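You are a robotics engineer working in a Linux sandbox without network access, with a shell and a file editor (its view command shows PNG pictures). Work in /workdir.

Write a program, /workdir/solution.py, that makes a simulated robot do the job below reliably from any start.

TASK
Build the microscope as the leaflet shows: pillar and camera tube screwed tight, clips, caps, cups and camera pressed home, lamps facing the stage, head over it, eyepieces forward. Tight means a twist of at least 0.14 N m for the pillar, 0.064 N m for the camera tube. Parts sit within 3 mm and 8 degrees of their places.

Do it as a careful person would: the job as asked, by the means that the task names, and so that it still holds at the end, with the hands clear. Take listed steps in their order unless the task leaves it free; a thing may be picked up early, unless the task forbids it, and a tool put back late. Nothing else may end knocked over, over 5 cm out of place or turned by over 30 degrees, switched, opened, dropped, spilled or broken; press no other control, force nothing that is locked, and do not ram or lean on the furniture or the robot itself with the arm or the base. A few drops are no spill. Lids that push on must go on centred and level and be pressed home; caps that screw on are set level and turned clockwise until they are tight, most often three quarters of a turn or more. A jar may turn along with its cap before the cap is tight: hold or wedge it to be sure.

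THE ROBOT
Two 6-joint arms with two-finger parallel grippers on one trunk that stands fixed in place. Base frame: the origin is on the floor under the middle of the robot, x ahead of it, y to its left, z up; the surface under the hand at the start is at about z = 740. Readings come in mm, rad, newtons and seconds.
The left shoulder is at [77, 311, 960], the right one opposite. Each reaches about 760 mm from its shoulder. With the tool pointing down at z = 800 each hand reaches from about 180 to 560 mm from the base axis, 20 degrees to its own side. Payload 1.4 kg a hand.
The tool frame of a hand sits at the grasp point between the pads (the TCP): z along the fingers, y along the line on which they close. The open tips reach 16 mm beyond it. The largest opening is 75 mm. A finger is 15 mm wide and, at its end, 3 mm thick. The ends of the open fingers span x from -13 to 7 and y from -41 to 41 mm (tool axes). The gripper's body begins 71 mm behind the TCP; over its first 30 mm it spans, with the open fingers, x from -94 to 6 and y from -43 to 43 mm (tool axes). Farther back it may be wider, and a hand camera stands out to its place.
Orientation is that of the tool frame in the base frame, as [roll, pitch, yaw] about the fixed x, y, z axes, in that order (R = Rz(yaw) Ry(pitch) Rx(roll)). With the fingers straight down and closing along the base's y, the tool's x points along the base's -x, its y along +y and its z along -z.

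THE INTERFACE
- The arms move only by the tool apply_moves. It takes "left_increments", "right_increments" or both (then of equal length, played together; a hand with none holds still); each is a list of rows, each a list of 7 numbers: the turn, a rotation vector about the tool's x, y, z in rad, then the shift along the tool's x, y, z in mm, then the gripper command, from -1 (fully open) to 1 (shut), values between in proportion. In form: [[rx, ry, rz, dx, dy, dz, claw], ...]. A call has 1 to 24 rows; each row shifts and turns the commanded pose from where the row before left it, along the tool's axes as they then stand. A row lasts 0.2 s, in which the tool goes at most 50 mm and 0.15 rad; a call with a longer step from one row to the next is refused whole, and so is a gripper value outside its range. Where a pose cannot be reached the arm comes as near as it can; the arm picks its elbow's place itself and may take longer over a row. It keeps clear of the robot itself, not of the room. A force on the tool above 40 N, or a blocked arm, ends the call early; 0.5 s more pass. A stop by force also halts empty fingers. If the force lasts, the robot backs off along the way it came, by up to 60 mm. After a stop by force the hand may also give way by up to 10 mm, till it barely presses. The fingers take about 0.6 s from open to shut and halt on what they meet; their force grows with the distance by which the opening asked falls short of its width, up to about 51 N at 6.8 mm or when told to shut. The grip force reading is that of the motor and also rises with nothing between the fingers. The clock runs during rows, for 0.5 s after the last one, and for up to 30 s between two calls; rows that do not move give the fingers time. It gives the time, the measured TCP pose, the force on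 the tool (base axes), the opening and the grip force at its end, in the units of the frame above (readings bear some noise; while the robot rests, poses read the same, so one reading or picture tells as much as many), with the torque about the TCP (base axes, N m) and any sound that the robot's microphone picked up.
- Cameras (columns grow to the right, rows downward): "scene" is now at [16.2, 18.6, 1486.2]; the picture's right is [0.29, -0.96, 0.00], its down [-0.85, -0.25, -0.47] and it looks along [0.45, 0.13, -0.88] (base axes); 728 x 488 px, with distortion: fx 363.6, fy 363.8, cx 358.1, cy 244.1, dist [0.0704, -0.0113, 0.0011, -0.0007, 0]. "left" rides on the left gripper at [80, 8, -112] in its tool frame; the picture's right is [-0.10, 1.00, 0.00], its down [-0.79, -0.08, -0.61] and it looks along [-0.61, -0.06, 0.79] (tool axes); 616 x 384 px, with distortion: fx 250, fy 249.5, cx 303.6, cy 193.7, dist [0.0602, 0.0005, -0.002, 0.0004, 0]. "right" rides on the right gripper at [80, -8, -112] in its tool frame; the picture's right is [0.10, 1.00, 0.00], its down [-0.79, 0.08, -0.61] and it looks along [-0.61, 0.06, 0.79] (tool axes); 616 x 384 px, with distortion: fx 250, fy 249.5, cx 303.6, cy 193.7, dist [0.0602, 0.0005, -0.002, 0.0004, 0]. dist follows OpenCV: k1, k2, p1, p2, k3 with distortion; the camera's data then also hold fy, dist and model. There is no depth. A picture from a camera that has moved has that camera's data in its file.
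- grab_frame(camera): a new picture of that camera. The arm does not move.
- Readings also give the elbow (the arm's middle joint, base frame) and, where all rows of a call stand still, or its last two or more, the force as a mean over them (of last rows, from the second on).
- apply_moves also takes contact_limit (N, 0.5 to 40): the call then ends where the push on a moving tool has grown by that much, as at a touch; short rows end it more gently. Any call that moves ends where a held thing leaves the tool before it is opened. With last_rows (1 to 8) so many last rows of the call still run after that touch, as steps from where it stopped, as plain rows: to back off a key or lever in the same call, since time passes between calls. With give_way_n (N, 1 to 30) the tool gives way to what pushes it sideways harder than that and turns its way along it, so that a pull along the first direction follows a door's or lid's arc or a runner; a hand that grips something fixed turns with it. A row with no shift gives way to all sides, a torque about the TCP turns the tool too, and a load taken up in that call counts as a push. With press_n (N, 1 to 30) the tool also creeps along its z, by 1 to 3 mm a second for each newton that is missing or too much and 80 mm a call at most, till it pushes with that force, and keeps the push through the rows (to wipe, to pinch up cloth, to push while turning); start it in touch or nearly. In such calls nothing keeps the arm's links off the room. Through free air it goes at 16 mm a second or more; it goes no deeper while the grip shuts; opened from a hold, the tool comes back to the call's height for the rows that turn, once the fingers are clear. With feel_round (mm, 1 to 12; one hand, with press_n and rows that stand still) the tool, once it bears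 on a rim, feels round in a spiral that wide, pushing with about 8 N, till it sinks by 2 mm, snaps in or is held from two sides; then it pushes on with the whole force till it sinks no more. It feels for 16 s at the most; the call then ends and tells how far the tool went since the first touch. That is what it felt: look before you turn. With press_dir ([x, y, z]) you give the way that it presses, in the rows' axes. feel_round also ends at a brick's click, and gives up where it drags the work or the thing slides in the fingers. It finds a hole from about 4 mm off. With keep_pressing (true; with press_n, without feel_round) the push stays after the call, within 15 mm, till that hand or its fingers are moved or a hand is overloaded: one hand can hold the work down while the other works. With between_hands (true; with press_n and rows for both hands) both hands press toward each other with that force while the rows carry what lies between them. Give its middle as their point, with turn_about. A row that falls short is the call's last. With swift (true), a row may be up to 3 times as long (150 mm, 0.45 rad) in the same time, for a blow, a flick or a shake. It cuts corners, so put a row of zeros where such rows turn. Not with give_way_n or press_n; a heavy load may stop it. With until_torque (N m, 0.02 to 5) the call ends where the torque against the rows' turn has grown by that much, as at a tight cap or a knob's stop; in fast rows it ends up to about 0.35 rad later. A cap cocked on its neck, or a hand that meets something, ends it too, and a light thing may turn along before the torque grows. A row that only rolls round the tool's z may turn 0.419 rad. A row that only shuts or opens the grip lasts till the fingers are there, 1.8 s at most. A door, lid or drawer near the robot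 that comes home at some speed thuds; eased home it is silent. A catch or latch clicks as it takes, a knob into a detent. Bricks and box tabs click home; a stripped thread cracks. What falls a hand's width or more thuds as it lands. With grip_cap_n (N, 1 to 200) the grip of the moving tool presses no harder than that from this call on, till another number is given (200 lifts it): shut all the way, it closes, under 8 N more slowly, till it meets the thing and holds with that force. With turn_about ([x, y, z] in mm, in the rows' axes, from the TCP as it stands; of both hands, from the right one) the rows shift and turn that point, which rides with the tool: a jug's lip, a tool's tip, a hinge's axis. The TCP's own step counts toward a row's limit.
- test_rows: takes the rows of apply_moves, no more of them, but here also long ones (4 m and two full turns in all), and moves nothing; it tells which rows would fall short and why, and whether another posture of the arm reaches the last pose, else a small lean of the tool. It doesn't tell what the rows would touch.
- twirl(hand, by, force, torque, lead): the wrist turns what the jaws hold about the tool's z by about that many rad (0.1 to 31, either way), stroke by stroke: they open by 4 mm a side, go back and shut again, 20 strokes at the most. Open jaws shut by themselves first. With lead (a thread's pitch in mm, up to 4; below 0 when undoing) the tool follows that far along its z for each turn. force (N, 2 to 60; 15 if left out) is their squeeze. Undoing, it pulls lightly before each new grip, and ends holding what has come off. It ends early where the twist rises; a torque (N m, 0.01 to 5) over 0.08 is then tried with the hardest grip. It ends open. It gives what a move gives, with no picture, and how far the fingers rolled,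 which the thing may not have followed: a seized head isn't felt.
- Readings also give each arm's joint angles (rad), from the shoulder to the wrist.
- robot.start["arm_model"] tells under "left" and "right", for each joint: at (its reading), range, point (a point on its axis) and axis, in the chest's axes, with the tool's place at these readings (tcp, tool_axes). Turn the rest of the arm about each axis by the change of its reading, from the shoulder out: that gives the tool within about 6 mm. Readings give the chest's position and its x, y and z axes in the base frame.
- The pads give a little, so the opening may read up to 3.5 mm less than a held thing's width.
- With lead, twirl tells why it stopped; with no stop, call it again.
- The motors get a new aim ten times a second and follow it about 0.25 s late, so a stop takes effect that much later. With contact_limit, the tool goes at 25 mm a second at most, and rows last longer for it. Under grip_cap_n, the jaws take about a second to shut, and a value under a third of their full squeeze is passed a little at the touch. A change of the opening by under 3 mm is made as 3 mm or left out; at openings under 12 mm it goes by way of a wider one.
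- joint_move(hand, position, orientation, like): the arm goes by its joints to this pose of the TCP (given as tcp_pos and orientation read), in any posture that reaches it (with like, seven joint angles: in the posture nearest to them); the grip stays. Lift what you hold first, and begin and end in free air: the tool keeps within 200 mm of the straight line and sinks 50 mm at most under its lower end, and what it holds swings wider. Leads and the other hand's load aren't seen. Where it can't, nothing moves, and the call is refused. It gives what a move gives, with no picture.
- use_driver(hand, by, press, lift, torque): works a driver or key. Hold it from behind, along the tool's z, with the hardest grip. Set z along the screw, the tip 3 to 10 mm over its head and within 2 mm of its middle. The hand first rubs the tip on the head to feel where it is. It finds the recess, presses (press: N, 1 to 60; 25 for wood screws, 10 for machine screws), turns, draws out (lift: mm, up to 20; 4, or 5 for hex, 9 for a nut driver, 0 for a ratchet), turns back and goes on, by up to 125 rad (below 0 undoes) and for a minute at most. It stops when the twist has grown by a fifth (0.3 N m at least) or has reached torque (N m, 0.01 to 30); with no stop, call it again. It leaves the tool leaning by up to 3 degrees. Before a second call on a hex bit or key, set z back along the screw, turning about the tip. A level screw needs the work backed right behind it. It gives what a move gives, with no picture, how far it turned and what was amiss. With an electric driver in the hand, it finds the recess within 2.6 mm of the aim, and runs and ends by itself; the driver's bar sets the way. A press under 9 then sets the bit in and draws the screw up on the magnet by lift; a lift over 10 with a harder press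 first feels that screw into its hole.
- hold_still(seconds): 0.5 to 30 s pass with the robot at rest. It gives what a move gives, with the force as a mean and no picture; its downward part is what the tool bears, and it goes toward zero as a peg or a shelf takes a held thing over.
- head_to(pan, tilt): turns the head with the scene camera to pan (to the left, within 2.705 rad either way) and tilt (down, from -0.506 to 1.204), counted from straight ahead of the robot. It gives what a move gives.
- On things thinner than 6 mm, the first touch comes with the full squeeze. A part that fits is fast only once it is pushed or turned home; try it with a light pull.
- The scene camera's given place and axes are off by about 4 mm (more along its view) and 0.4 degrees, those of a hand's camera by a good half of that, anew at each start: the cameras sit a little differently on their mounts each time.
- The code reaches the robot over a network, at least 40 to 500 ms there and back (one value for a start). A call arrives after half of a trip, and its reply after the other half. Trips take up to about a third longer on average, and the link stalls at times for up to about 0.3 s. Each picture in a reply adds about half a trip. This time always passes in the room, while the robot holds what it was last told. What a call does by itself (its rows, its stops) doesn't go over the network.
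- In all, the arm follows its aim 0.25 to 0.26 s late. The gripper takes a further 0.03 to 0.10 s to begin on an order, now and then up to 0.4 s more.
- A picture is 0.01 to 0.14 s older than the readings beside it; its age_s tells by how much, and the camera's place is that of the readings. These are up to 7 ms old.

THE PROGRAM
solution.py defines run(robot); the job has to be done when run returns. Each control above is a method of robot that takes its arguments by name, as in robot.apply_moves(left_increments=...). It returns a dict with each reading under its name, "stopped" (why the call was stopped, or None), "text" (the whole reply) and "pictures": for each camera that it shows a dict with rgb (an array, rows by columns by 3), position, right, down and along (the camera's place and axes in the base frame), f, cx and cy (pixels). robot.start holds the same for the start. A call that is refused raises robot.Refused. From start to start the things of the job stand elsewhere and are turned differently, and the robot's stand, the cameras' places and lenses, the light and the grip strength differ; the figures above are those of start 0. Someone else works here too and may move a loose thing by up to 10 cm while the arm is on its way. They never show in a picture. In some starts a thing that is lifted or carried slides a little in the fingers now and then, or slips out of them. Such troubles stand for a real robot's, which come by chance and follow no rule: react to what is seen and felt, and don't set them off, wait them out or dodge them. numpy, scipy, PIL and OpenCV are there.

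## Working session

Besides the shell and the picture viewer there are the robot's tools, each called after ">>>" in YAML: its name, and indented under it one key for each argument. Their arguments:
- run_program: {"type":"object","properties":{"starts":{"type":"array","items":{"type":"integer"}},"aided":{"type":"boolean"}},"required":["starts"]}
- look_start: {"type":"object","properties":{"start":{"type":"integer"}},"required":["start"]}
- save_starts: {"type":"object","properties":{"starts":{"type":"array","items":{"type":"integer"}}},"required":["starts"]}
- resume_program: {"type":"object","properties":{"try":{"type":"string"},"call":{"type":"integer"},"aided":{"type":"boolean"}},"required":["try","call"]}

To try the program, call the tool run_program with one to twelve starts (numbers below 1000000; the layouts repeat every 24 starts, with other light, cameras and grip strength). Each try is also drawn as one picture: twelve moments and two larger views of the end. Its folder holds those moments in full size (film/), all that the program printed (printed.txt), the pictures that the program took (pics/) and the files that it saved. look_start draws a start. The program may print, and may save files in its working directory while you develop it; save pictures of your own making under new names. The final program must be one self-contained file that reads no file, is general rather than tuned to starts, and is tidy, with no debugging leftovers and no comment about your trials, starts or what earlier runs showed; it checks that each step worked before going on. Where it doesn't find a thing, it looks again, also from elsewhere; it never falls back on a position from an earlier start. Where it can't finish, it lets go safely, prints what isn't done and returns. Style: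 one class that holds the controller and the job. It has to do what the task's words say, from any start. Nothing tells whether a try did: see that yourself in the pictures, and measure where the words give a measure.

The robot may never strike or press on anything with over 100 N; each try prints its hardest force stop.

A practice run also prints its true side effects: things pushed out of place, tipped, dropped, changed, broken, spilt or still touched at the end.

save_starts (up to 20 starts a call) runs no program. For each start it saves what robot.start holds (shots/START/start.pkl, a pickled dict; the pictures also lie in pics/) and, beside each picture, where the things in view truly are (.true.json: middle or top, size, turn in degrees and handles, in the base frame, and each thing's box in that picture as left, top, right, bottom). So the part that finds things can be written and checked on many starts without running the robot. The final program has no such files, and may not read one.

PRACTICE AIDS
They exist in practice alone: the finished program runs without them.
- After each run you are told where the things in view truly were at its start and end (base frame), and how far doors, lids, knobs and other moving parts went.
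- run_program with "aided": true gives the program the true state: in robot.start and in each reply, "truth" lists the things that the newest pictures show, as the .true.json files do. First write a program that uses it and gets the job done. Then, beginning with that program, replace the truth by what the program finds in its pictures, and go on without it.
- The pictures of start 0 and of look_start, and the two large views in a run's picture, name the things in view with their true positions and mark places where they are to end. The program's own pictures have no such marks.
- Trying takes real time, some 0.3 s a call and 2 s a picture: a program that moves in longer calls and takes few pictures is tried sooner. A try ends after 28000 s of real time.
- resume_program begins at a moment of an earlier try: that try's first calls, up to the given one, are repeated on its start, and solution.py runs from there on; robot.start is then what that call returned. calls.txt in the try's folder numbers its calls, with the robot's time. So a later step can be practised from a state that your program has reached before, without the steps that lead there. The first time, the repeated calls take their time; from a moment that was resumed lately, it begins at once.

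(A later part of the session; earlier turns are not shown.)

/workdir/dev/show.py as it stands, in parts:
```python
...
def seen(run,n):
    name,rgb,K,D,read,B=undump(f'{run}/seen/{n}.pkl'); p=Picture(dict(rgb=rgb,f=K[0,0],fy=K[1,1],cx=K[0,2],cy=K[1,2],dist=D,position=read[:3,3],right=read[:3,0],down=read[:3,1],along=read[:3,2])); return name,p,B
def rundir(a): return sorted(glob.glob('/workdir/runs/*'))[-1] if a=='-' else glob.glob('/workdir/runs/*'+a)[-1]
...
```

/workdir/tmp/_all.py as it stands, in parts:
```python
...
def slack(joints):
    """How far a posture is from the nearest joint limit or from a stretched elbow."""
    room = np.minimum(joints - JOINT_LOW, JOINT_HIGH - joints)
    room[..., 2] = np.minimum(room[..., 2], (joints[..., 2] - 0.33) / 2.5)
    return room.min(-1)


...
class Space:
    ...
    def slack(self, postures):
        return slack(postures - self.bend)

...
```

```bash
cd /workdir; cat dev/show.py dev/lib.py | head -120; cat src/d_picture.py
```

```text
"show.py RUN call[:kind] ... -> tmp/m.png (crops round the kind, or whole)"
import sys,os,glob,pickle,importlib.util
from lib import *
import lib; sys.modules['prog']=lib
def undump(f):
    u=pickle.Unpickler(open(f,'rb')); u.persistent_load=lambda k:SHAPES[k]; return u.load()
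def seen(run,n):
    name,rgb,K,D,read,B=undump(f'{run}/seen/{n}.pkl'); p=Picture(dict(rgb=rgb,f=K[0,0],fy=K[1,1],cx=K[0,2],cy=K[1,2],dist=D,position=read[:3,3],right=read[:3,0],down=read[:3,1],along=read[:3,2])); return name,p,B
def rundir(a): return sorted(glob.glob('/workdir/runs/*'))[-1] if a=='-' else glob.glob('/workdir/runs/*'+a)[-1]
if __name__=='__main__':
    run=rundir(sys.argv[1]); ims=[]; S=int(os.environ.get('S',330))
    for a in sys.argv[2:]:
        n,_,k=a.partition(':'); name,p,B=seen(run,n); C=B.camera(name,p)[0]; sc=B.scene(); raw=k.endswith('!'); k=k.rstrip('!'); z=1
        if '*' in k: k,z=k.split('*'); z=float(z)
        if k:
            ts=[t for t in B.things if t.kind==k]; c=apply(B.pose(name),np.zeros(3)) if name in SIDE else C[:3,3]; t=min(ts,key=lambda t:np.linalg.norm(B.pose(t)[:3,3]-c))
            m=apply(inverse(C)@B.pose(t),t.shape.middle); u=p.project(m); r=z*(t.shape.radius+14)*p.lens[0,0]/m[2]; box=(u[0]-r,u[1]-r,u[0]+r,u[1]+r)
            im=overlay(p,C,sc,[] if raw else range(len(B.things)),zoom=S/2/r,box=box,flip=name!='scene')
        else: im=overlay(p,C,sc,[] if raw else range(len(B.things)),zoom=1,flip=name!='scene')
        cv2.putText(im,n,(3,14),0,0.5,(0,255,255),1); ims.append(im)
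    mont(ims,'/workdir/tmp/m.png',min(len(ims),int(os.environ.get('C',4))))
import glob,pickle,json,sys,time
_src=''.join(open(f).read() for f in sorted(glob.glob('/workdir/src/[a-z]_*.py')))
open('/workdir/tmp/_all.py','w').write(_src)
exec(compile(_src,'/workdir/tmp/_all.py','exec'))
np.set_printoptions(precision=2,suppress=True,linewidth=200)
from mont import mont
def overlay(pic,camera,scene,idx=None,zoom=3,box=None,flip=True,size=None,alledges=False):
    pts=[]
    for i in (range(len(scene)) if idx is None else idx):
        if alledges:
            sh,po=scene[i]; seen=inverse(camera)@po; p,_,ex=sh.outline(inverse(seen)[:3,3]); p=apply(seen,p[ex]); p=p[p[:,2]>15]
            if len(p):
                far=np.linalg.norm(p,axis=1); p=p[cast(scene,camera,p/far[:,None])[0]>far-1.2]; pts+=[(u,(0,255,255)) for u in pic.project(p)]
            continue
        e=Edges(pic,camera,scene,i)
        if e.count:
            e.measure(3)
            t,w=e.match(np.zeros(e.count),0.9)
            pts+=[(u,(0,255,0) if k>0.5*w0 else (0,0,255)) for u,k,w0 in zip(e.pixels,w,e.weight)]
    if box=='auto':
        P=np.array([u for u,_ in pts]) if pts else np.array([[0,0],[615,383.]]); c=(P.min(0)+P.max(0))/2; r=(P.max(0)-P.min(0)).max()/2+12
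        box=(c[0]-r,c[1]-r,c[0]+r,c[1]+r); zoom=(size or 400)/(2*r)
    if box is None: box=(0,0,pic.width,pic.height)
    W,H=int(round((box[2]-box[0])*zoom)),int(round((box[3]-box[1])*zoom))
    M=np.array([[-zoom,0,zoom*box[2]],[0,-zoom,zoom*box[3]]],float) if flip else np.array([[zoom,0,-zoom*box[0]],[0,zoom,-zoom*box[1]]],float)
    im=cv2.warpAffine(pic.rgb[...,::-1],M,(W,H),flags=cv2.INTER_CUBIC); im=(255*(im/255.)**0.75).astype(np.uint8)
    for u,c in pts:
        v=M[:,:2]@u+M[:,2]; cv2.circle(im,(int(v[0]*16),int(v[1]*16)),18,c,-1,cv2.LINE_AA,4)
    return im
def truth_pose(t,shape):
    R=rot([0,0,t['yaw']*DEG]); return frame(np.array(t['centre'])-R@shape.middle,R)
def alltruth(s):
    seen={}
    for c in ['scene','left','right']:
        for t in json.load(open(f'/workdir/shots/{s}/pics/000_{c}.true.json'))['things']: seen[(t['name'],tuple(t['centre']))]=t
    return list(seen.values())

NAMES={'microscope base':'base','blue filter':'filter','stage plate':'plate','spot lamp':'lamp','spacer sleeve':'sleeve','focus arm':'arm','microscope head':'head','eyepiece':'eyepiece','stage clip':'clip','pillar':'pillar','pillar cap':'cap','camera tube':'tube','microscope camera':'camera','eye cup':'cup'}
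def true_things(s,T=None):
    "kind, pose, exact"
    out=[]
    for t in T or alltruth(s%24):
        k=NAMES.get(t['name'])
        if k is None: continue
        R=spin(2,t['yaw']*DEG); exact=t['tilt'] in (0,90)
        if t['tilt']>45:
            R=R@{'clip':spin(2,math.pi/2)@spin(1,-math.pi/2),'lamp':spin(2,math.pi/2)@spin(1,math.pi/2),'head':spin(0,t['tilt']*DEG) if t['tilt']<80 else spin(1,math.pi/2)}.get(k,spin(1,math.pi/2))
        out.append((k,frame(np.array(t['centre'])-R@SHAPES[k].middle,R),exact))
        if k in('plate','pillar') and T is None: out.append(('wide tray' if k=='plate' else 'small tray',frame([*t['centre'][:2],740],spin(2,t['yaw']*DEG)),True))
    return out
def feed(B,r):
    for h in SIDE: B.take_reading(h,joint_angles(r,h),r[h+'_width'])
def surveys(): return {int(f.split('start')[1]):f for f in sorted(glob.glob('/workdir/runs/01[012]_start*'))}

def mat_of(pic,C):
    c=pic.smooth; green=(c[...,1]>1.2*c[...,0])&(c[...,1]>1.06*c[...,2]); n,lab,stt,_=cv2.connectedComponentsWithStats(green.astype(np.uint8)); k=1+stt[1:,4].argmax()
    px=np.argwhere(lab==k)[:,::-1]; R=pic.rays(px)@C[:3,:3].T; W=C[:3,3]+R*((740-C[2,3])/R[:,2:]); return np.percentile(W[:,:2],[0.2,99.8],axis=0)
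def true_belief(s):
    B=Belief(); pic=Picture([e for e in pickle.load(open(surveys()[s]+'/log.pkl','rb')) if 'pic' in e][0]['pic']); m=mat_of(pic,pic.read)
    for h in SIDE: B.take_reading(h,PARK.copy(),75)
    for k,p,ex in true_things(s): B.add(k,p,doubt(1,1))
    b=[t for t in B.things if t.kind=='base'][0]
    back=min((745,795,845,893,942,991,1040),key=lambda v:abs(v-m[1,0])); left=min((438,488,538,588,638,688),key=lambda v:abs(v-m[1,1]))
    B.mat=np.array([[back-700,left-978],[back,left]],float); B.add('leaflet',leaflet_of(pic,pic.read,B.mat)[0],doubt(1,1))
    return B
def leaflet_of(pic,C,mat):
    c=pic.smooth; green=((c[...,1]>1.2*c[...,0])&(c[...,1]>1.06*c[...,2])).astype(np.float32); white=(c.min(2)>1.0*np.median(c[green>0][:,1])).astype(np.float32)*(1-green)
    L=rot(38*DEG*Y); ys=np.linspace(-210,210,22); zs=np.linspace(10,120,6)
    def rim(d): return np.array([(0,y,d) for y in ys]+[(0,w*(218-d),z) for z in zs for w in(1,-1)])@L.T
    g=np.mgrid[mat[1,0]-290:mat[1,0]-160:4,mat[:,1].mean()-200:mat[:,1].mean()+200:6,-9:9.1:1.5].reshape(3,-1).T
    P=inverse(C)@frames(np.c_[g[:,:2],np.full(len(g),TABLE)],spin(2,g[:,2]*DEG))
    sc=sum((pic.sample(pic.project(spread(P,rim(d))),white)+pic.sample(pic.project(spread(P,rim(-d))),green)).mean(1) for d in (4,9))
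    return C@P[sc.argmax()],sc.max()/4

def found_belief(s):
    B=Belief(); pic=Picture([e for e in pickle.load(open(surveys()[s]+'/log.pkl','rb')) if 'pic' in e][0]['pic']); B.mat=find_mat(pic,pic.read)[0]
    for h in SIDE: B.take_reading(h,PARK.copy(),75)
    for t,(k,p) in zip(B.things,pickle.load(open(f'/workdir/tmp/found_{s}.pkl','rb'))): B.place(t,p,doubt(1,1))
    return B
# ---------------------------------------------------------------- pictures and the edges in them

TABLE = 740.0


class Picture:
    """One picture with its lens, and the camera's pose as the robot reads it."""

    def __init__(self, data):
        self.rgb = np.asarray(data["rgb"])
        self.height, self.width = self.rgb.shape[:2]
        self.lens = np.array([[data["f"], 0, data["cx"]], [0, data["fy"], data["cy"]], [0, 0, 1.0]])
        self.distortion = np.array(data["dist"], float)
        self.read = frame(data["position"], square(np.column_stack([data["right"], data["down"], data["along"]])))

    @property
    @functools.lru_cache(maxsize=4)
    def smooth(self):
        return cv2.GaussianBlur(self.rgb.astype(np.float32), (0, 0), 0.7)

    def project(self, points):
        """Pixels of points given in the camera's frame."""
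        depth = np.maximum(points[..., 2], 1e-3)
        x, y = np.clip(points[..., 0] / depth, -2.2, 2.2), np.clip(points[..., 1] / depth, -2.2, 2.2)
        k1, k2, p1, p2, _ = self.distortion
        r2 = x * x + y * y
        scale = 1 + (k1 + k2 * np.minimum(r2, 3.5)) * np.minimum(r2, 3.5)
        return np.stack([self.lens[0, 0] * (x * scale + 2 * p1 * x * y + p2 * (r2 + 2 * x * x)) + self.lens[0, 2],
                         self.lens[1, 1] * (y * scale + p1 * (r2 + 2 * y * y) + 2 * p2 * x * y) + self.lens[1, 2]], -1)

    def rays(self, pixels):
        """Unit rays through pixels, in the camera's frame."""
        flat = cv2.undistortPointsIter(np.asarray(pixels, float).reshape(-1, 1, 2), self.lens, self.distortion,
                                       None, None, (cv2.TERM_CRITERIA_COUNT, 12, 0)).reshape(-1, 2)
        return unit(np.column_stack([flat, np.ones(len(flat))]))

    def contains(self, pixels, margin=0):
        return ((pixels[..., 0] >= margin) & (pixels[..., 0] <= self.width - 1 - margin)
                & (pixels[..., 1] >= margin) & (pixels[..., 1] <= self.height - 1 - margin))

    def sample(self, pixels, image=None):
        pixels = np.asarray(pixels, np.float32)
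        return cv2.remap(self.smooth if image is None else image, pixels[..., 0], pixels[..., 1], cv2.INTER_LINEAR,
                         borderMode=cv2.BORDER_REPLICATE)


def cast(scene, camera, rays):
    """Depth, material and owner (index into the scene, -1 for the table) along rays of a camera."""
    rays = rays @ camera[:3, :3].T
    depth = np.where(rays[:, 2] < -1e-3, (TABLE - 6 - camera[2, 3]) / np.minimum(rays[:, 2], -1e-3), 1e5)
    material, owner = np.where(depth < 1500, MAT, NOTHING), np.full(len(rays), -1)
    for index, (shape, pose) in enumerate(scene):
        far, kind = shape.cast((camera[:3, 3] - pose[:3, 3]) @ pose[:3, :3], rays @ pose[:3, :3])
        nearer = far < depth
        depth[nearer], material[nearer], owner[nearer] = far[nearer], kind[nearer], index
    return depth, material, owner


class Edges:
    """The visible edges of one thing of a scene, and the picture's contrast across each of them."""

    STEP = 0.5

    def __init__(self, picture, camera, scene, index, most=360):
        shape, pose = scene[index]
        self.picture = picture
        seen = inverse(camera) @ pose
        points, directions, exists = shape.outline(inverse(seen)[:3, 3])
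        inside = apply(seen, points)
        pixels = picture.project(inside)
        tangents = picture.project(inside + 0.2 * directions @ seen[:3, :3].T) - pixels
        sight = np.linalg.norm(tangents, axis=1) * inside[:, 2] / (0.2 * picture.lens[0, 0])
        ids = np.flatnonzero(exists & (inside[:, 2] > 20) & picture.contains(pixels, 3) & (sight > 0.25))
        ids = ids[np.linspace(0, len(ids) - 1, min(len(ids), 3 * most)).astype(int)]
        self.count = 0
        if not len(ids):
            return
        far = np.linalg.norm(inside[ids], axis=1)
        ids = ids[cast(scene, camera, inside[ids] / far[:, None])[0] > far - 1.2]
        if not len(ids):
            return
        normals = unit(tangents[ids])[:, ::-1] * [1, -1]
        far = np.linalg.norm(inside[ids], axis=1)
        beside = np.concatenate([pixels[ids] + way * normals for way in (-1.6, -0.3, 0.3, 1.6)])
        depth, material, owner = (v.reshape(4, -1) for v in cast(scene, camera, picture.rays(beside)))
        sharp = (material[1] != material[2]) | (np.abs(depth[1] - depth[2]) > 6)
        sharp |= (material[0] != material[3]) & (ids >= len(points) - len(shape.ridges))
        thin = (material[0] == material[3]) & (material[1] != material[2])
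        before, after = np.where(thin, material[1], material[0]), np.where(thin, material[2], material[3])
        contrast = COLOURS[after] - COLOURS[before]
        hidden = ((owner != index) & (owner >= 0) & ((depth < far - 2) | (material == NOTHING))).any(0)
        keep = sharp & ~hidden & (owner == index).any(0) & (np.linalg.norm(contrast, axis=1) > 45)
        keep = np.flatnonzero(keep)
        keep = keep[np.linspace(0, len(keep) - 1, min(len(keep), most)).astype(int)]
        self.ids, self.count = ids[keep], len(keep)
        self.points, self.pixels, self.normals = points[self.ids], pixels[self.ids], normals[keep]
        self.shiny = ((before == METAL) | (after == METAL))[keep] & ((before != BLACK) & (after != BLACK))[keep]
        self.weight = np.where(self.shiny, 0.5, 1.0)
        self.contrast, self.before, self.after = contrast[keep], before[keep], after[keep]

    def measure(self, reach):
        """Samples the picture across each edge, so many pixels to both sides."""
        self.reach, contrast, before, after = reach, self.contrast, self.before, self.after
        self.offsets = np.arange(-self.reach, self.reach + 0.01, self.STEP)
        steps = np.arange(-self.reach - 1, self.reach + 1.01, self.STEP)
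        line = self.pixels[:, None] + steps[None, :, None] * self.normals[:, None]
        sideways = self.normals[:, None, ::-1] * [0.8, -0.8]
        colours = (self.picture.sample(line + sideways) + self.picture.sample(line - sideways)) / 2
        change = colours[:, 4:] - colours[:, :-4]
        level = (colours[:, 4:] + colours[:, :-4]).mean(2) / 2
        response = np.einsum("nsc,nc->ns", change, unit(contrast))
        grey = change.sum(2) / math.sqrt(3)
        green = (change @ [-0.75, 0.65, 0.1]) * ((after == MAT).astype(float) - (before == MAT))[:, None]
        on_mat = ((after == MAT) | (before == MAT))[:, None]
        shiny = np.where(on_mat, np.maximum(2.0 * green + 0.45 * np.abs(grey), 0),
                         0.8 * np.where(((before == WHITE) | (after == WHITE))[:, None], response, np.abs(grey)))
        response = np.where(self.shiny[:, None], shiny, response) * self.picture.contains(line[:, 2:-2])
        clearness = np.maximum(response, 0) / (0.25 * level + 25)
        self.strength = np.clip((clearness - 0.1) / 0.45, 0, 1)
        left, middle, right = response[:, :-2], response[:, 1:-1], response[:, 2:]
        peak = (middle > left) & (middle >= right)
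        self.peaks = self.offsets[1:-1] + self.STEP * np.clip((right - left) / np.maximum(
            2 * (2 * middle - left - right), 1e-9), -0.5, 0.5)
        self.belief = peak * self.strength[:, 1:-1] * (0.6 + 0.4 * np.minimum(clearness[:, 1:-1] / 2, 1))

    def score(self, moves):
        """How well the edges fit when each is moved along its normal; one row of moves per guess."""
        columns = np.rint((moves + self.reach) / self.STEP).astype(int)
        found = self.strength[np.arange(self.count), np.clip(columns, 0, len(self.offsets) - 1)]
        return (found * (np.abs(moves) <= self.reach)) @ self.weight / self.weight.sum()

    def match(self, moves, spread):
        """For each edge, where the picture has it and how sure that is, given that it is expected at moves."""
        likely = self.belief * np.exp(-0.5 * ((self.peaks - moves[:, None]) / spread) ** 2)
        total = likely.sum(1)
        return (likely * self.peaks).sum(1) / np.maximum(total, 1e-9), self.weight * total / (total + 0.15)

    def motion(self, camera, pose):
        """Where the edges lie along their normals for these poses, and how that changes with a step of the thing."""
        world = apply(pose, self.points)
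        inside = (world - camera[:3, 3]) @ camera[:3, :3]
        pixels = self.picture.project(inside)
        slopes = np.stack([((self.picture.project(inside + 0.05 * axis) - pixels) * self.normals).sum(1) / 0.05
                           for axis in (X, Y, Z)], 1) @ camera[:3, :3].T
        return ((pixels - self.pixels) * self.normals).sum(1), np.hstack([slopes, cross(world - pose[:3, 3], slopes)])


def search(edges, slopes, prior):
    """The step, drawn from a wide prior, under which the edges fit best."""
    random, root = np.random.default_rng(0), np.linalg.cholesky(prior)
    middle, scatter, best = np.zeros(6), np.eye(6), np.zeros((1, 6))
    for _ in range(8):
        guesses = np.vstack([best, middle + random.standard_normal((700, 6)) @ scatter.T])
        merit = edges.score(guesses @ (slopes @ root).T) - 0.004 * (guesses ** 2).sum(1)
        best = guesses[np.argsort(-merit)[:24]]
        middle, scatter = best[:5].mean(0), np.linalg.cholesky(np.cov(best.T) + 2e-4 * np.eye(6))
    return root @ best[0]


def align(picture, camera, scene, index, prior):
    """Fits a thing's edges, given the covariance of its pose against the camera.

    Gives the step to where it is seen, the information in the picture about that step with its gradient,
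    and the share of its edges that were found; None if too little of it is in view."""
    shape, start = scene[index]
    scene, step, stiff = list(scene), np.zeros(6), np.linalg.inv(prior)
    edges = Edges(picture, camera, scene, index)
    if edges.count < 14:
        return None
    slopes = edges.motion(camera, start)[1]
    doubt = math.sqrt(np.percentile(((slopes @ prior) * slopes).sum(1), 85))
    if doubt > 1.7:
        edges.measure(min(round(3 * doubt) + 2, 45))
        step = search(edges, slopes, prior)
    for spreads in ([(2.5, 1.8, 1.3)] if doubt > 4 else []) + [(1.6, 1.2, 0.9, 0.8)]:
        if step.any():
            scene[index] = shape, nudged(start, step)
            edges = Edges(picture, camera, scene, index)
            if edges.count < 14:
                return step, np.zeros((6, 6)), np.zeros(6), 0.0
        edges.measure(round(3 * spreads[0]))
        for width in spreads:
            moves, slopes = edges.motion(camera, nudged(start, step))
            found, weight = edges.match(moves, width)
            information = slopes.T @ (slopes * weight[:, None]) / width ** 2
            gradient = slopes.T @ (weight * (found - moves)) / width ** 2 + information @ step
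            step = np.linalg.solve(stiff + information, gradient)
    return step, information, gradient, weight.sum() / edges.weight.sum()
```

```bash
cd /workdir/runs; awk '$1>=376 && $1<=412' 033_start0/joints.txt | cut -c1-170; grep -n "" 033_start0/calls.txt | sed -n '385,400p' | cut -c1-200; grep -h "STOP" 033_start*/log.txt | sed -e 's/.*STOP [0-9]* //' -e 's/row [0-9]*//' -e 's/at [0-9]* N//' | sort | uniq -c | sort -rn | cut -c1-330
```

```text
376 l lag [ -1.  24. -12.   1.  -5.  -5.] fr [ 4. 16.  9.  8.  9.  7.] tcp [474.1 118.7 791.5] w 9.4 f [-1.5  0.   2.6]
377 l lag [ -1.  29. -12.   3.  -5.  -5.] fr [ 4. 16.  9.  8.  9.  7.] tcp [474.5 118.6 791.3] w 9.4 f [2.6 0.6 2.6]
378 l lag [  1.  34. -14.   3.  -7.  -5.] fr [ 4. 16.  9.  8.  9.  7.] tcp [474.3 119.3 791. ] w 9.4 f [ 3.3 -0.2  3.5]
379 l lag [ -2.  42. -24.  10. -19.  -5.] fr [ 4. 16.  9.  8.  9.  7.] tcp [473.4 117.6 790.4] w 9.4 f [-0.4 -0.1  3.5]
380 l lag [ -2.  29.  -7.  -5. -49.  -9.] fr [ 4. 15.  8.  7.  6.  7.] tcp [472.3 117.2 790.6] w 9.4 f [ 3.8 -0.7  4.1]
381 l lag [ -1.  12. -12.   7. -20. -10.] fr [ 4. 16.  9.  8.  9.  7.] tcp [472.6 118.  790.6] w 9.4 f [-1.   0.   0.9]
382 l lag [ -3. -11. -21.  16. -10.  -3.] fr [ 4. 16.  9.  8.  9.  7.] tcp [473.1 118.5 792.2] w 9.4 f [-0.6  0.3 -1.1]
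383 l lag [ -1. -16. -20.  11. -10.  -3.] fr [ 4. 16.  9.  8.  9.  7.] tcp [472.6 119.2 792.8] w 9.4 f [ 0.8 -0.1 -1.4]
384 l lag [ -5. -14. -11.   2.  -7.  -5.] fr [ 4. 16.  9.  8.  9.  7.] tcp [474.5 119.2 797.8] w 9.4 f [-5.4  1.6 -0.1]
387 l lag [ -3.  62. -94.  76. -15.  34.] fr [ 4. 16.  9.  8.  9.  7.] tcp [474.1 120.1 797.7] w 9.4 f [-4.5  0.4  1. ]
388 l lag [  -3.  106. -172.  140.  -17.   64.] fr [ 4. 16.  9.  8.  9.  7.] tcp [472.7 120.5 794.9] w 9.4 f [-0.2  0.   0.3]
389 l lag [   3.  153. -253.  208.  -10.   93.] fr [ 4. 16.  9.  8.  9.  7.] tcp [472.5 118.7 794.7] w 9.4 f [2.2 0.3 1. ]
390 l lag [   9.  195. -340.  278.  -13.  121.] fr [ 4. 16.  9.  8.  9.  7.] tcp [470.3 117.8 791.9] w 9.4 f [4.7 0.  2.4]
391 l lag [  15.  238. -425.  347.  -16.  148.] fr [ 4. 16.  9.  8.  9.  7.] tcp [470.3 117.8 791.9] w 9.4 f [5.4 1.3 0.8]
392 l lag [  20.  284. -519.  421.  -18.  173.] fr [ 4. 16.  9.  8.  9.  7.] tcp [469.5 117.9 791.3] w 9.4 f [4.3 0.5 0.6]
393 l lag [  26.  341. -632.  512.  -21.  197.] fr [ 4. 16.  9.  8.  9.  7.] tcp [469.5 117.9 791.4] w 9.4 f [ 6.9 -0.4  0.4]
394 l lag [  32.  313. -575.  512.  -23.  215.] fr [ 4. 16.  9.  8.  9.  7.] tcp [469.1 117.9 791.4] w 9.4 f [-0.1  0.3  0.6]
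395 l lag [  37.  357. -658.  591.  -25.  236.] fr [ 4. 16.  9.  8.  9.  7.] tcp [468.8 118.  791.9] w 9.4 f [ 7.7 -1.   0.8]
396 l lag [  47.  215. -413.  406.   10.  228.] fr [ 4. 16.  9.  7.  9.  7.] tcp [485.  106.4 848.6] w 9.4 f [ 4.   0.  -0.1]
397 l lag [  45.  221. -431.  420.   10.  230.] fr [ 4. 16.  9.  7.  9.  7.] tcp [483.1 106.2 844.7] w 9.4 f [ 4.2 -0.7 -0.2]
398 l lag [  47.  226. -436.  420.   10.  230.] fr [ 4. 16.  9.  7.  9.  7.] tcp [482.1 107.1 843.6] w 9.4 f [ 0.9 -0.1 -1.2]
399 l lag [  47.  232. -436.  420.   10.  231.] fr [ 4. 16.  9.  7.  9.  7.] tcp [482.1 107.1 843.6] w 9.4 f [1.7 0.3 0.4]
400 l lag [  46.  170. -319.  360.    3.  232.] fr [ 4. 14.  8.  6.  6.  7.] tcp [462.8 108.3 818. ] w 9.4 f [ 0.5  0.3 -0.5]
401 l lag [  48.  131. -262.  360.   41.  237.] fr [ 4. 15.  9.  6.  9.  7.] tcp [465.9 104.9 798.4] w 9.4 f [ 4.7 -0.9 -1.7]
402 l lag [  51.  112. -232.  328.   44.  232.] fr [ 4. 15.  9.  6.  9.  7.] tcp [469.7  97.4 809.9] w 9.4 f [ 5.2 -0.6 -1.3]
403 l lag [  52.  116. -236.  340.   44.  235.] fr [ 4. 15.  9.  6.  9.  7.] tcp [470.5  96.8 808.7] w 9.4 f [ 3.2  0.2 -0.1]
404 l lag [  51.  121. -243.  346.   44.  235.] fr [ 4. 15.  9.  6.  9.  7.] tcp [469.4  96.7 807.1] w 9.4 f [ 3.5  0.1 -0.2]
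405 l lag [  52.  127. -243.  339.   44.  237.] fr [ 4. 15.  9.  6.  9.  7.] tcp [467.9  97.5 807. ] w 9.4 f [-1.   0.3 -0.1]
406 l lag [  52.  240. -413.  466.   -3.  284.] fr [ 4. 16.  9.  7.  9.  7.] tcp [460.3 110.2 817.8] w 9.4 f [-3.8 -0.2  0.9]
407 l lag [  47.  169. -316.  425.   16.  275.] fr [ 4. 15.  9.  6.  9.  7.] tcp [468.2 104.8 819.3] w 9.4 f [ 5.6  0.4 -1.9]
408 l lag [  48.  176. -333.  432.   16.  278.] fr [ 4. 15.  9.  6.  9.  7.] tcp [464.5 105.2 816.4] w 9.4 f [ 4.3 -0.3 -0.2]
409 l lag [  48.  181. -333.  428.   16.  280.] fr [ 4. 15.  9.  6.  9.  7.] tcp [463.6 105.4 816.5] w 9.4 f [ 0.8  1.2 -0.9]
410 l lag [  48.  187. -333.  430.   16.  283.] fr [ 4. 15.  9.  6.  9.  7.] tcp [463.9 105.3 816.5] w 9.4 f [ 4.   0.2 -0.7]
411 l lag [  46.  133. -256.  363.   11.  238.] fr [ 4. 14.  8.  6.  6.  7.] tcp [465.4 108.4 793.4] w 9.4 f [ 1.6  0.4 -0.4]
412 l lag [  43.  141. -226.  327.   48.  252.] fr [ 4. 15.  9.  6.  9.  7.] tcp [465.7 107.1 791.4] w 9.4 f [0.1 0.7 4.4]
385:385 789.7 s grab_frame
386:386 790.1 s grab_frame
387:387 791.9 s apply_moves
388:388 793.4 s apply_moves
389:389 794.8 s apply_moves
390:390 796.3 s apply_moves
391:391 797.3 s apply_moves
392:392 798.8 s apply_moves
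393:393 800.2 s apply_moves
394:394 801.3 s apply_moves
395:395 802.7 s apply_moves
396:396 804.2 s apply_moves
397:397 805.6 s apply_moves
398:398 807.1 s apply_moves
399:399 808.5 s apply_moves
400:400 810.2 s apply_moves
      7 stopped in  (right hand): the arm was blocked; the commanded pose is now the measured one
      7 stopped in  (left hand): the arm was blocked (hand on something outside); the commanded pose is now the measured one
      6 stopped in  (left hand): the force on the tool passed its limit  (the readings are from after the stop); the commanded pose is now the measured one
      5 stopped in  (left hand): the held thing left the tool; the commanded pose is now the measured one
      3 stopped in  (right hand): the held thing left the tool; the commanded pose is now the measured one
      3 stopped in  (right hand): the arm was blocked (hand on something outside); the commanded pose is now the measured one
      2 stopped in  (right hand): the force on the tool passed its limit  (the readings are from after the stop); the commanded pose is now the measured one
      2 stopped in  (left hand): the arm was blocked; the commanded pose is now the measured one
      1 stopped in  (left hand): the force on the tool passed its limit  (the readings are from after the stop) (hand on the other arm); the commanded pose is now the measured one
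      1 stopped in  (left hand): the arm was blocked (forearm on something outside); the commanded pose is now the measured one
```

```bash
cd /workdir; cat src/e_kinematics.py; cat src/a_geometry.py | grep -E "^def |^[A-Z]"
```

```text
# ---------------------------------------------------------------- the arms' build

SIDE = {"left": 1, "right": -1}
UPPER_ARM, FOREARM, WRIST, REACH = 264.0, np.array([-60.0, 0, 245.0]), 74.0, np.array([44.0, 0, 166.3])
JOINT_LOW = np.array([-2.5, -1.53, 0.035, -1.535, -1.535, -2.059])
JOINT_HIGH = np.array([2.5, 2.05, 3.05, 1.535, 1.535, 2.059])
MASSES = np.array([1.2, 0.9, 0.45, 0.4, 0.75])


def spin(axis, angles):
    """Rotation matrices about coordinate axis 0, 1 or 2, for any array of angles."""
    angles = np.asarray(angles, float)
    m = np.zeros(angles.shape + (3, 3))
    i, j = (axis + 1) % 3, (axis + 2) % 3
    m[..., axis, axis] = 1
    m[..., i, i] = m[..., j, j] = np.cos(angles)
    m[..., j, i] = np.sin(angles)
    m[..., i, j] = -m[..., j, i]
    return m


def frames(places, axes):
    poses = np.zeros(np.broadcast_shapes(np.shape(places)[:-1], np.shape(axes)[:-2]) + (4, 4))
    poses[..., :3, :3], poses[..., :3, 3], poses[..., 3, 3] = axes, places, 1
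    return poses


def spread(poses, points):
    """Points given in a frame, placed at each of an array of poses."""
    return points @ np.swapaxes(poses[..., :3, :3], -1, -2) + poses[..., None, :3, 3]


def shoulder(hand):
    return np.array([60.0, 300.0 * SIDE[hand], 960.0])


def skeleton(hand, joints):
    """The tool's pose, and a point on each joint's axis with that axis; for any array of postures."""
    a = np.asarray(joints, float)
    foot = spin(2, a[..., 0])
    upper, fore, wrist = (foot @ spin(1, a[..., 1:n].sum(-1)) for n in (2, 3, 4))
    tool = wrist @ spin(0, a[..., 4]) @ spin(2, a[..., 5])
    steps = [shoulder(hand) + 0 * foot[..., 0], 20 * foot[..., 0], UPPER_ARM * upper[..., 2], fore @ FOREARM,
             WRIST * wrist[..., 2], 0 * foot[..., 0]]
    points = np.cumsum(np.stack(steps, -2), -2)
    axes = np.stack([foot[..., 2], foot[..., 1], foot[..., 1], foot[..., 1], wrist[..., 0], tool[..., 2]], -2)
    return frames(points[..., 5, :] + tool @ REACH, tool), points, axes


def forward(hand, joints):
    return skeleton(hand, joints)[0]


def backward(hand, poses):
    """The elbow-up posture for any array of tool poses; out of reach, the elbow's angle leaves its range."""
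    axes = poses[..., :3, :3]
    w = poses[..., :3, 3] - axes @ REACH - shoulder(hand)
    yaw = np.arctan2(w[..., 1], w[..., 0])
    r = spin(2, -yaw) @ axes
    pitch = (np.arctan2(r[..., 0, 2], r[..., 2, 2]) + math.pi / 2) % (2 * math.pi) - math.pi / 2
    out, up = np.hypot(w[..., 0], w[..., 1]) - 20 - WRIST * np.sin(pitch), w[..., 2] - WRIST * np.cos(pitch)
    fore = np.linalg.norm(FOREARM)
    cosine = (out ** 2 + up ** 2 - UPPER_ARM ** 2 - fore ** 2) / (2 * UPPER_ARM * fore)
    bend = np.arccos(np.clip(cosine, -1, 1))
    lift = np.arctan2(out, up) - np.arctan2(fore * np.sin(bend), UPPER_ARM + fore * np.cos(bend))
    elbow = bend - math.atan2(FOREARM[0], FOREARM[2])
    return np.stack([yaw, lift, elbow - 3 * np.maximum(cosine - 1, 0), pitch - lift - elbow,
                     -np.arcsin(np.clip(r[..., 1, 2], -1, 1)), np.arctan2(r[..., 1, 0], r[..., 1, 1])], -1)


def slack(joints):
    """How far a posture is from the nearest joint limit or from a stretched elbow."""
    room = np.minimum(joints - JOINT_LOW, JOINT_HIGH - joints)
    room[..., 2] = np.minimum(room[..., 2], (joints[..., 2] - 0.33) / 2.5)
    return room.min(-1)


def jacobian(hand, joints, point=None):
    """The step of the tool, taken at a point, for a turn of each joint."""
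    tool, points, axes = skeleton(hand, joints)
    return np.vstack([cross(axes, (tool[:3, 3] if point is None else point) - points).T, axes.T])


def burden(hand, joints, load=0.0):
    """The torque in N m that the arm's own weight and a load in kg put on each joint."""
    tool, points, axes = skeleton(hand, joints)
    middles = np.vstack([(points[1:4] + points[2:5]) / 2, points[5], apply(tool, [-30, 0, -90]), tool[:3, 3]])
    weights = -9.81e-3 * np.append(MASSES, load)[:, None] * Z
    return np.array([axes[j] @ cross(middles - points[j], weights)[max(j - 1, 0):].sum(0) for j in range(6)])


def tool_pose(reply, hand):
    return frame(reply[hand + "_tcp_pos"], Rotation.from_euler("xyz", reply[hand + "_orientation"]).as_matrix())


def joint_angles(reply, hand):
    yaw, lift, _, elbow, pitch, swivel, roll = reply[hand + "_joint angles"]
    return np.array([yaw, lift, elbow, pitch, swivel - math.pi / 2, roll]) * np.where([1, 0, 0, 0, 1, 1], -SIDE[hand], 1)


def gripper_balls():
    """Balls that fill a gripper: x, y, z in the tool's frame, radius, and the share of the opening that adds to y."""
    balls, sections = [], np.array(FINGER_SECTIONS[::-1]).T
    for z in (14.7, 11, 6.5, 1, -6, -15, -26, -40, -57):
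        back, inner, outer = (np.interp(z, sections[0], values) for values in sections[1:])
        r = (outer - inner) / 2
        for x in np.linspace(back + r, 7.5 - r, int((7.5 - back - 2 * r) / (2 * r + 1.5)) + 2):
            balls += [(x, way * (inner + r), z, r, way / 2) for way in (1, -1)]
    balls += [(x, way * 23, z, 5, way / 2) for x in (-89, 3) for z in (-52, -63) for way in (1, -1)]
    balls += [(x, y, -86, 17, 0) for x in (-79, -56, -32, -9) for y in (-28, 0, 28)]
    balls += [(x, y, -72, 6, 0) for x in (-89, 1) for y in (-39, -13, 13, 39)]
    balls += [(-44, 0, -125, 38, 0), (-44, 0, -166, 44, 0), (5, 0, -122, 16, 0), (32, 0, -124, 14, 0), (58, 0, -124, 14, 0),
              (84, 0, -124, 22, 0)]
    return np.array(balls)


BALLS = gripper_balls()
LINK_BALLS = [(1, 0.6, 42), (1, 1.0, 48), (2, 0.25, 46), (2, 0.5, 40), (2, 0.75, 38), (2, 1.0, 44), (3, 0.5, 42)]
RADII = np.concatenate([BALLS[:, 3], [r for _, _, r in LINK_BALLS], [42]])


def balls(hand, joints, width):
    """The middles of the balls that fill the gripper and the arm, for any array of postures."""
    tool, points, axes = skeleton(hand, joints)
    inside = BALLS[:, :3] + np.asarray(width, float)[..., None, None] * BALLS[:, 4:] * Y
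    links = [points[..., j, :] * (1 - f) + points[..., j + 1, :] * f for j, f, _ in LINK_BALLS]
    motor = points[..., 4, :] - 42 * axes[..., 4, :]
    return np.concatenate([spread(tool, inside), np.stack(links + [motor], -2)], -2)


X, Y, Z = np.eye(3)
DEG = math.pi / 180
def unit(v):
def cross(a, b):
def rot(vector):
def rotvec(matrix):
def frame(place=(0, 0, 0), axes=None):
def inverse(pose):
def apply(pose, points):
def shifted(pose, by):
def turned(pose, vector, about):
def nudged(pose, step):
def difference(pose, other):
def lever(arm):
def swing(a, b):
def angle(a, b):
def square(axes):
def wrap(a):
```

```bash
cd /workdir/dev; cat > t40.py <<'EOF'
from show import *
run=rundir(sys.argv[1])
for n in sys.argv[2:]:
    name,p,B=seen(run,n); print(n,name,{h:B.read[h].round(3) for h in SIDE}, {h:round(float(slack(B.read[h])),3) for h in SIDE})
EOF
python t40.py 033_start0 335 386 423; ls ../runs/033_start0 | head -30; head -c 1500 ../runs/033_start0/printed.txt; grep -rn "short\|as near" ../runs/0[0-2]*/printed.txt 2>/dev/null | head -8 | cut -c1-300
```

```text
335 left {'left': array([-0.15,  0.99,  1.29,  1.09,  1.01,  1.8 ]), 'right': array([ 0.92,  0.66,  1.92, -0.33,  0.69,  0.98])} {'left': 0.258, 'right': 0.637}
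386 left {'left': array([-0.19,  1.16,  0.93,  1.47,  0.87,  2.03]), 'right': array([ 0.92,  0.67,  1.93, -0.33,  0.69,  0.98])} {'left': 0.031, 'right': 0.638}
423 left {'left': array([-0.26,  0.7 ,  1.7 ,  0.43,  0.8 ,  1.21]), 'right': array([ 0.92,  0.67,  1.93, -0.33,  0.7 ,  0.98])} {'left': 0.546, 'right': 0.639}
__pycache__
calls.txt
film
film.png
joints.txt
log.txt
pics
printed.txt
prog.py
seen
solution.py
state_104.pkl
state_1274.pkl
state_1337.pkl
state_139.pkl
state_1487.pkl
state_1528.pkl
state_1556.pkl
state_1600.pkl
state_1685.pkl
state_1749.pkl
state_1789.pkl
state_200.pkl
state_280.pkl
state_524.pkl
state_68.pkl
truth.pkl
Not done: the head and the steps after it, since the left arm finds no free way.
../runs/004_start2/printed.txt:12:left hand out of reach, approached as far as the arm can: row 4 (row 4: joint 4 at its end (1 is at the shoulder); short by 22.0 mm and 0.0 rad)
../runs/006_start0/printed.txt:6:STOP None ["left hand out of reach, approached as far as the arm can: row 22 (row 22: the arm would meet the robot's body; short by 20.0 mm and 0.07 rad)"]
../runs/006_start0/printed.txt:8:STOP None ["left hand out of reach, approached as far as the arm can: row 8 (row 8: the arm can't take that pose from this posture; short by 3.0 mm and 0.052 rad)"]
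../runs/006_start0/printed.txt:17:STOP None ["right hand out of reach, approached as far as the arm can: row 4 (row 4: the arm would meet the robot's body; short by 4.0 mm and 0.052 rad)"]
../runs/006_start2/printed.txt:8:STOP None ["left hand out of reach, approached as far as the arm can: row 3 (row 3: the arm would meet the robot's body; short by 4.0 mm and 0.07 rad)"]
../runs/006_start2/printed.txt:11:STOP None ["right hand out of reach, approached as far as the arm can: row 2 (row 2: the arm would meet the robot's body; short by 17.0 mm and 0.105 rad)"]
../runs/006_start2/printed.txt:12:STOP None ["right hand out of reach, approached as far as the arm can: row 3 (row 3: the arm would meet the robot's body; short by 2.0 mm and 0.07 rad)"]
../runs/006_start2/printed.txt:18:STOP None ["right hand out of reach, approached as far as the arm can: row 7 (row 7: the arm would meet the robot's body; short by 5.0 mm and 0.07 rad)"]
```

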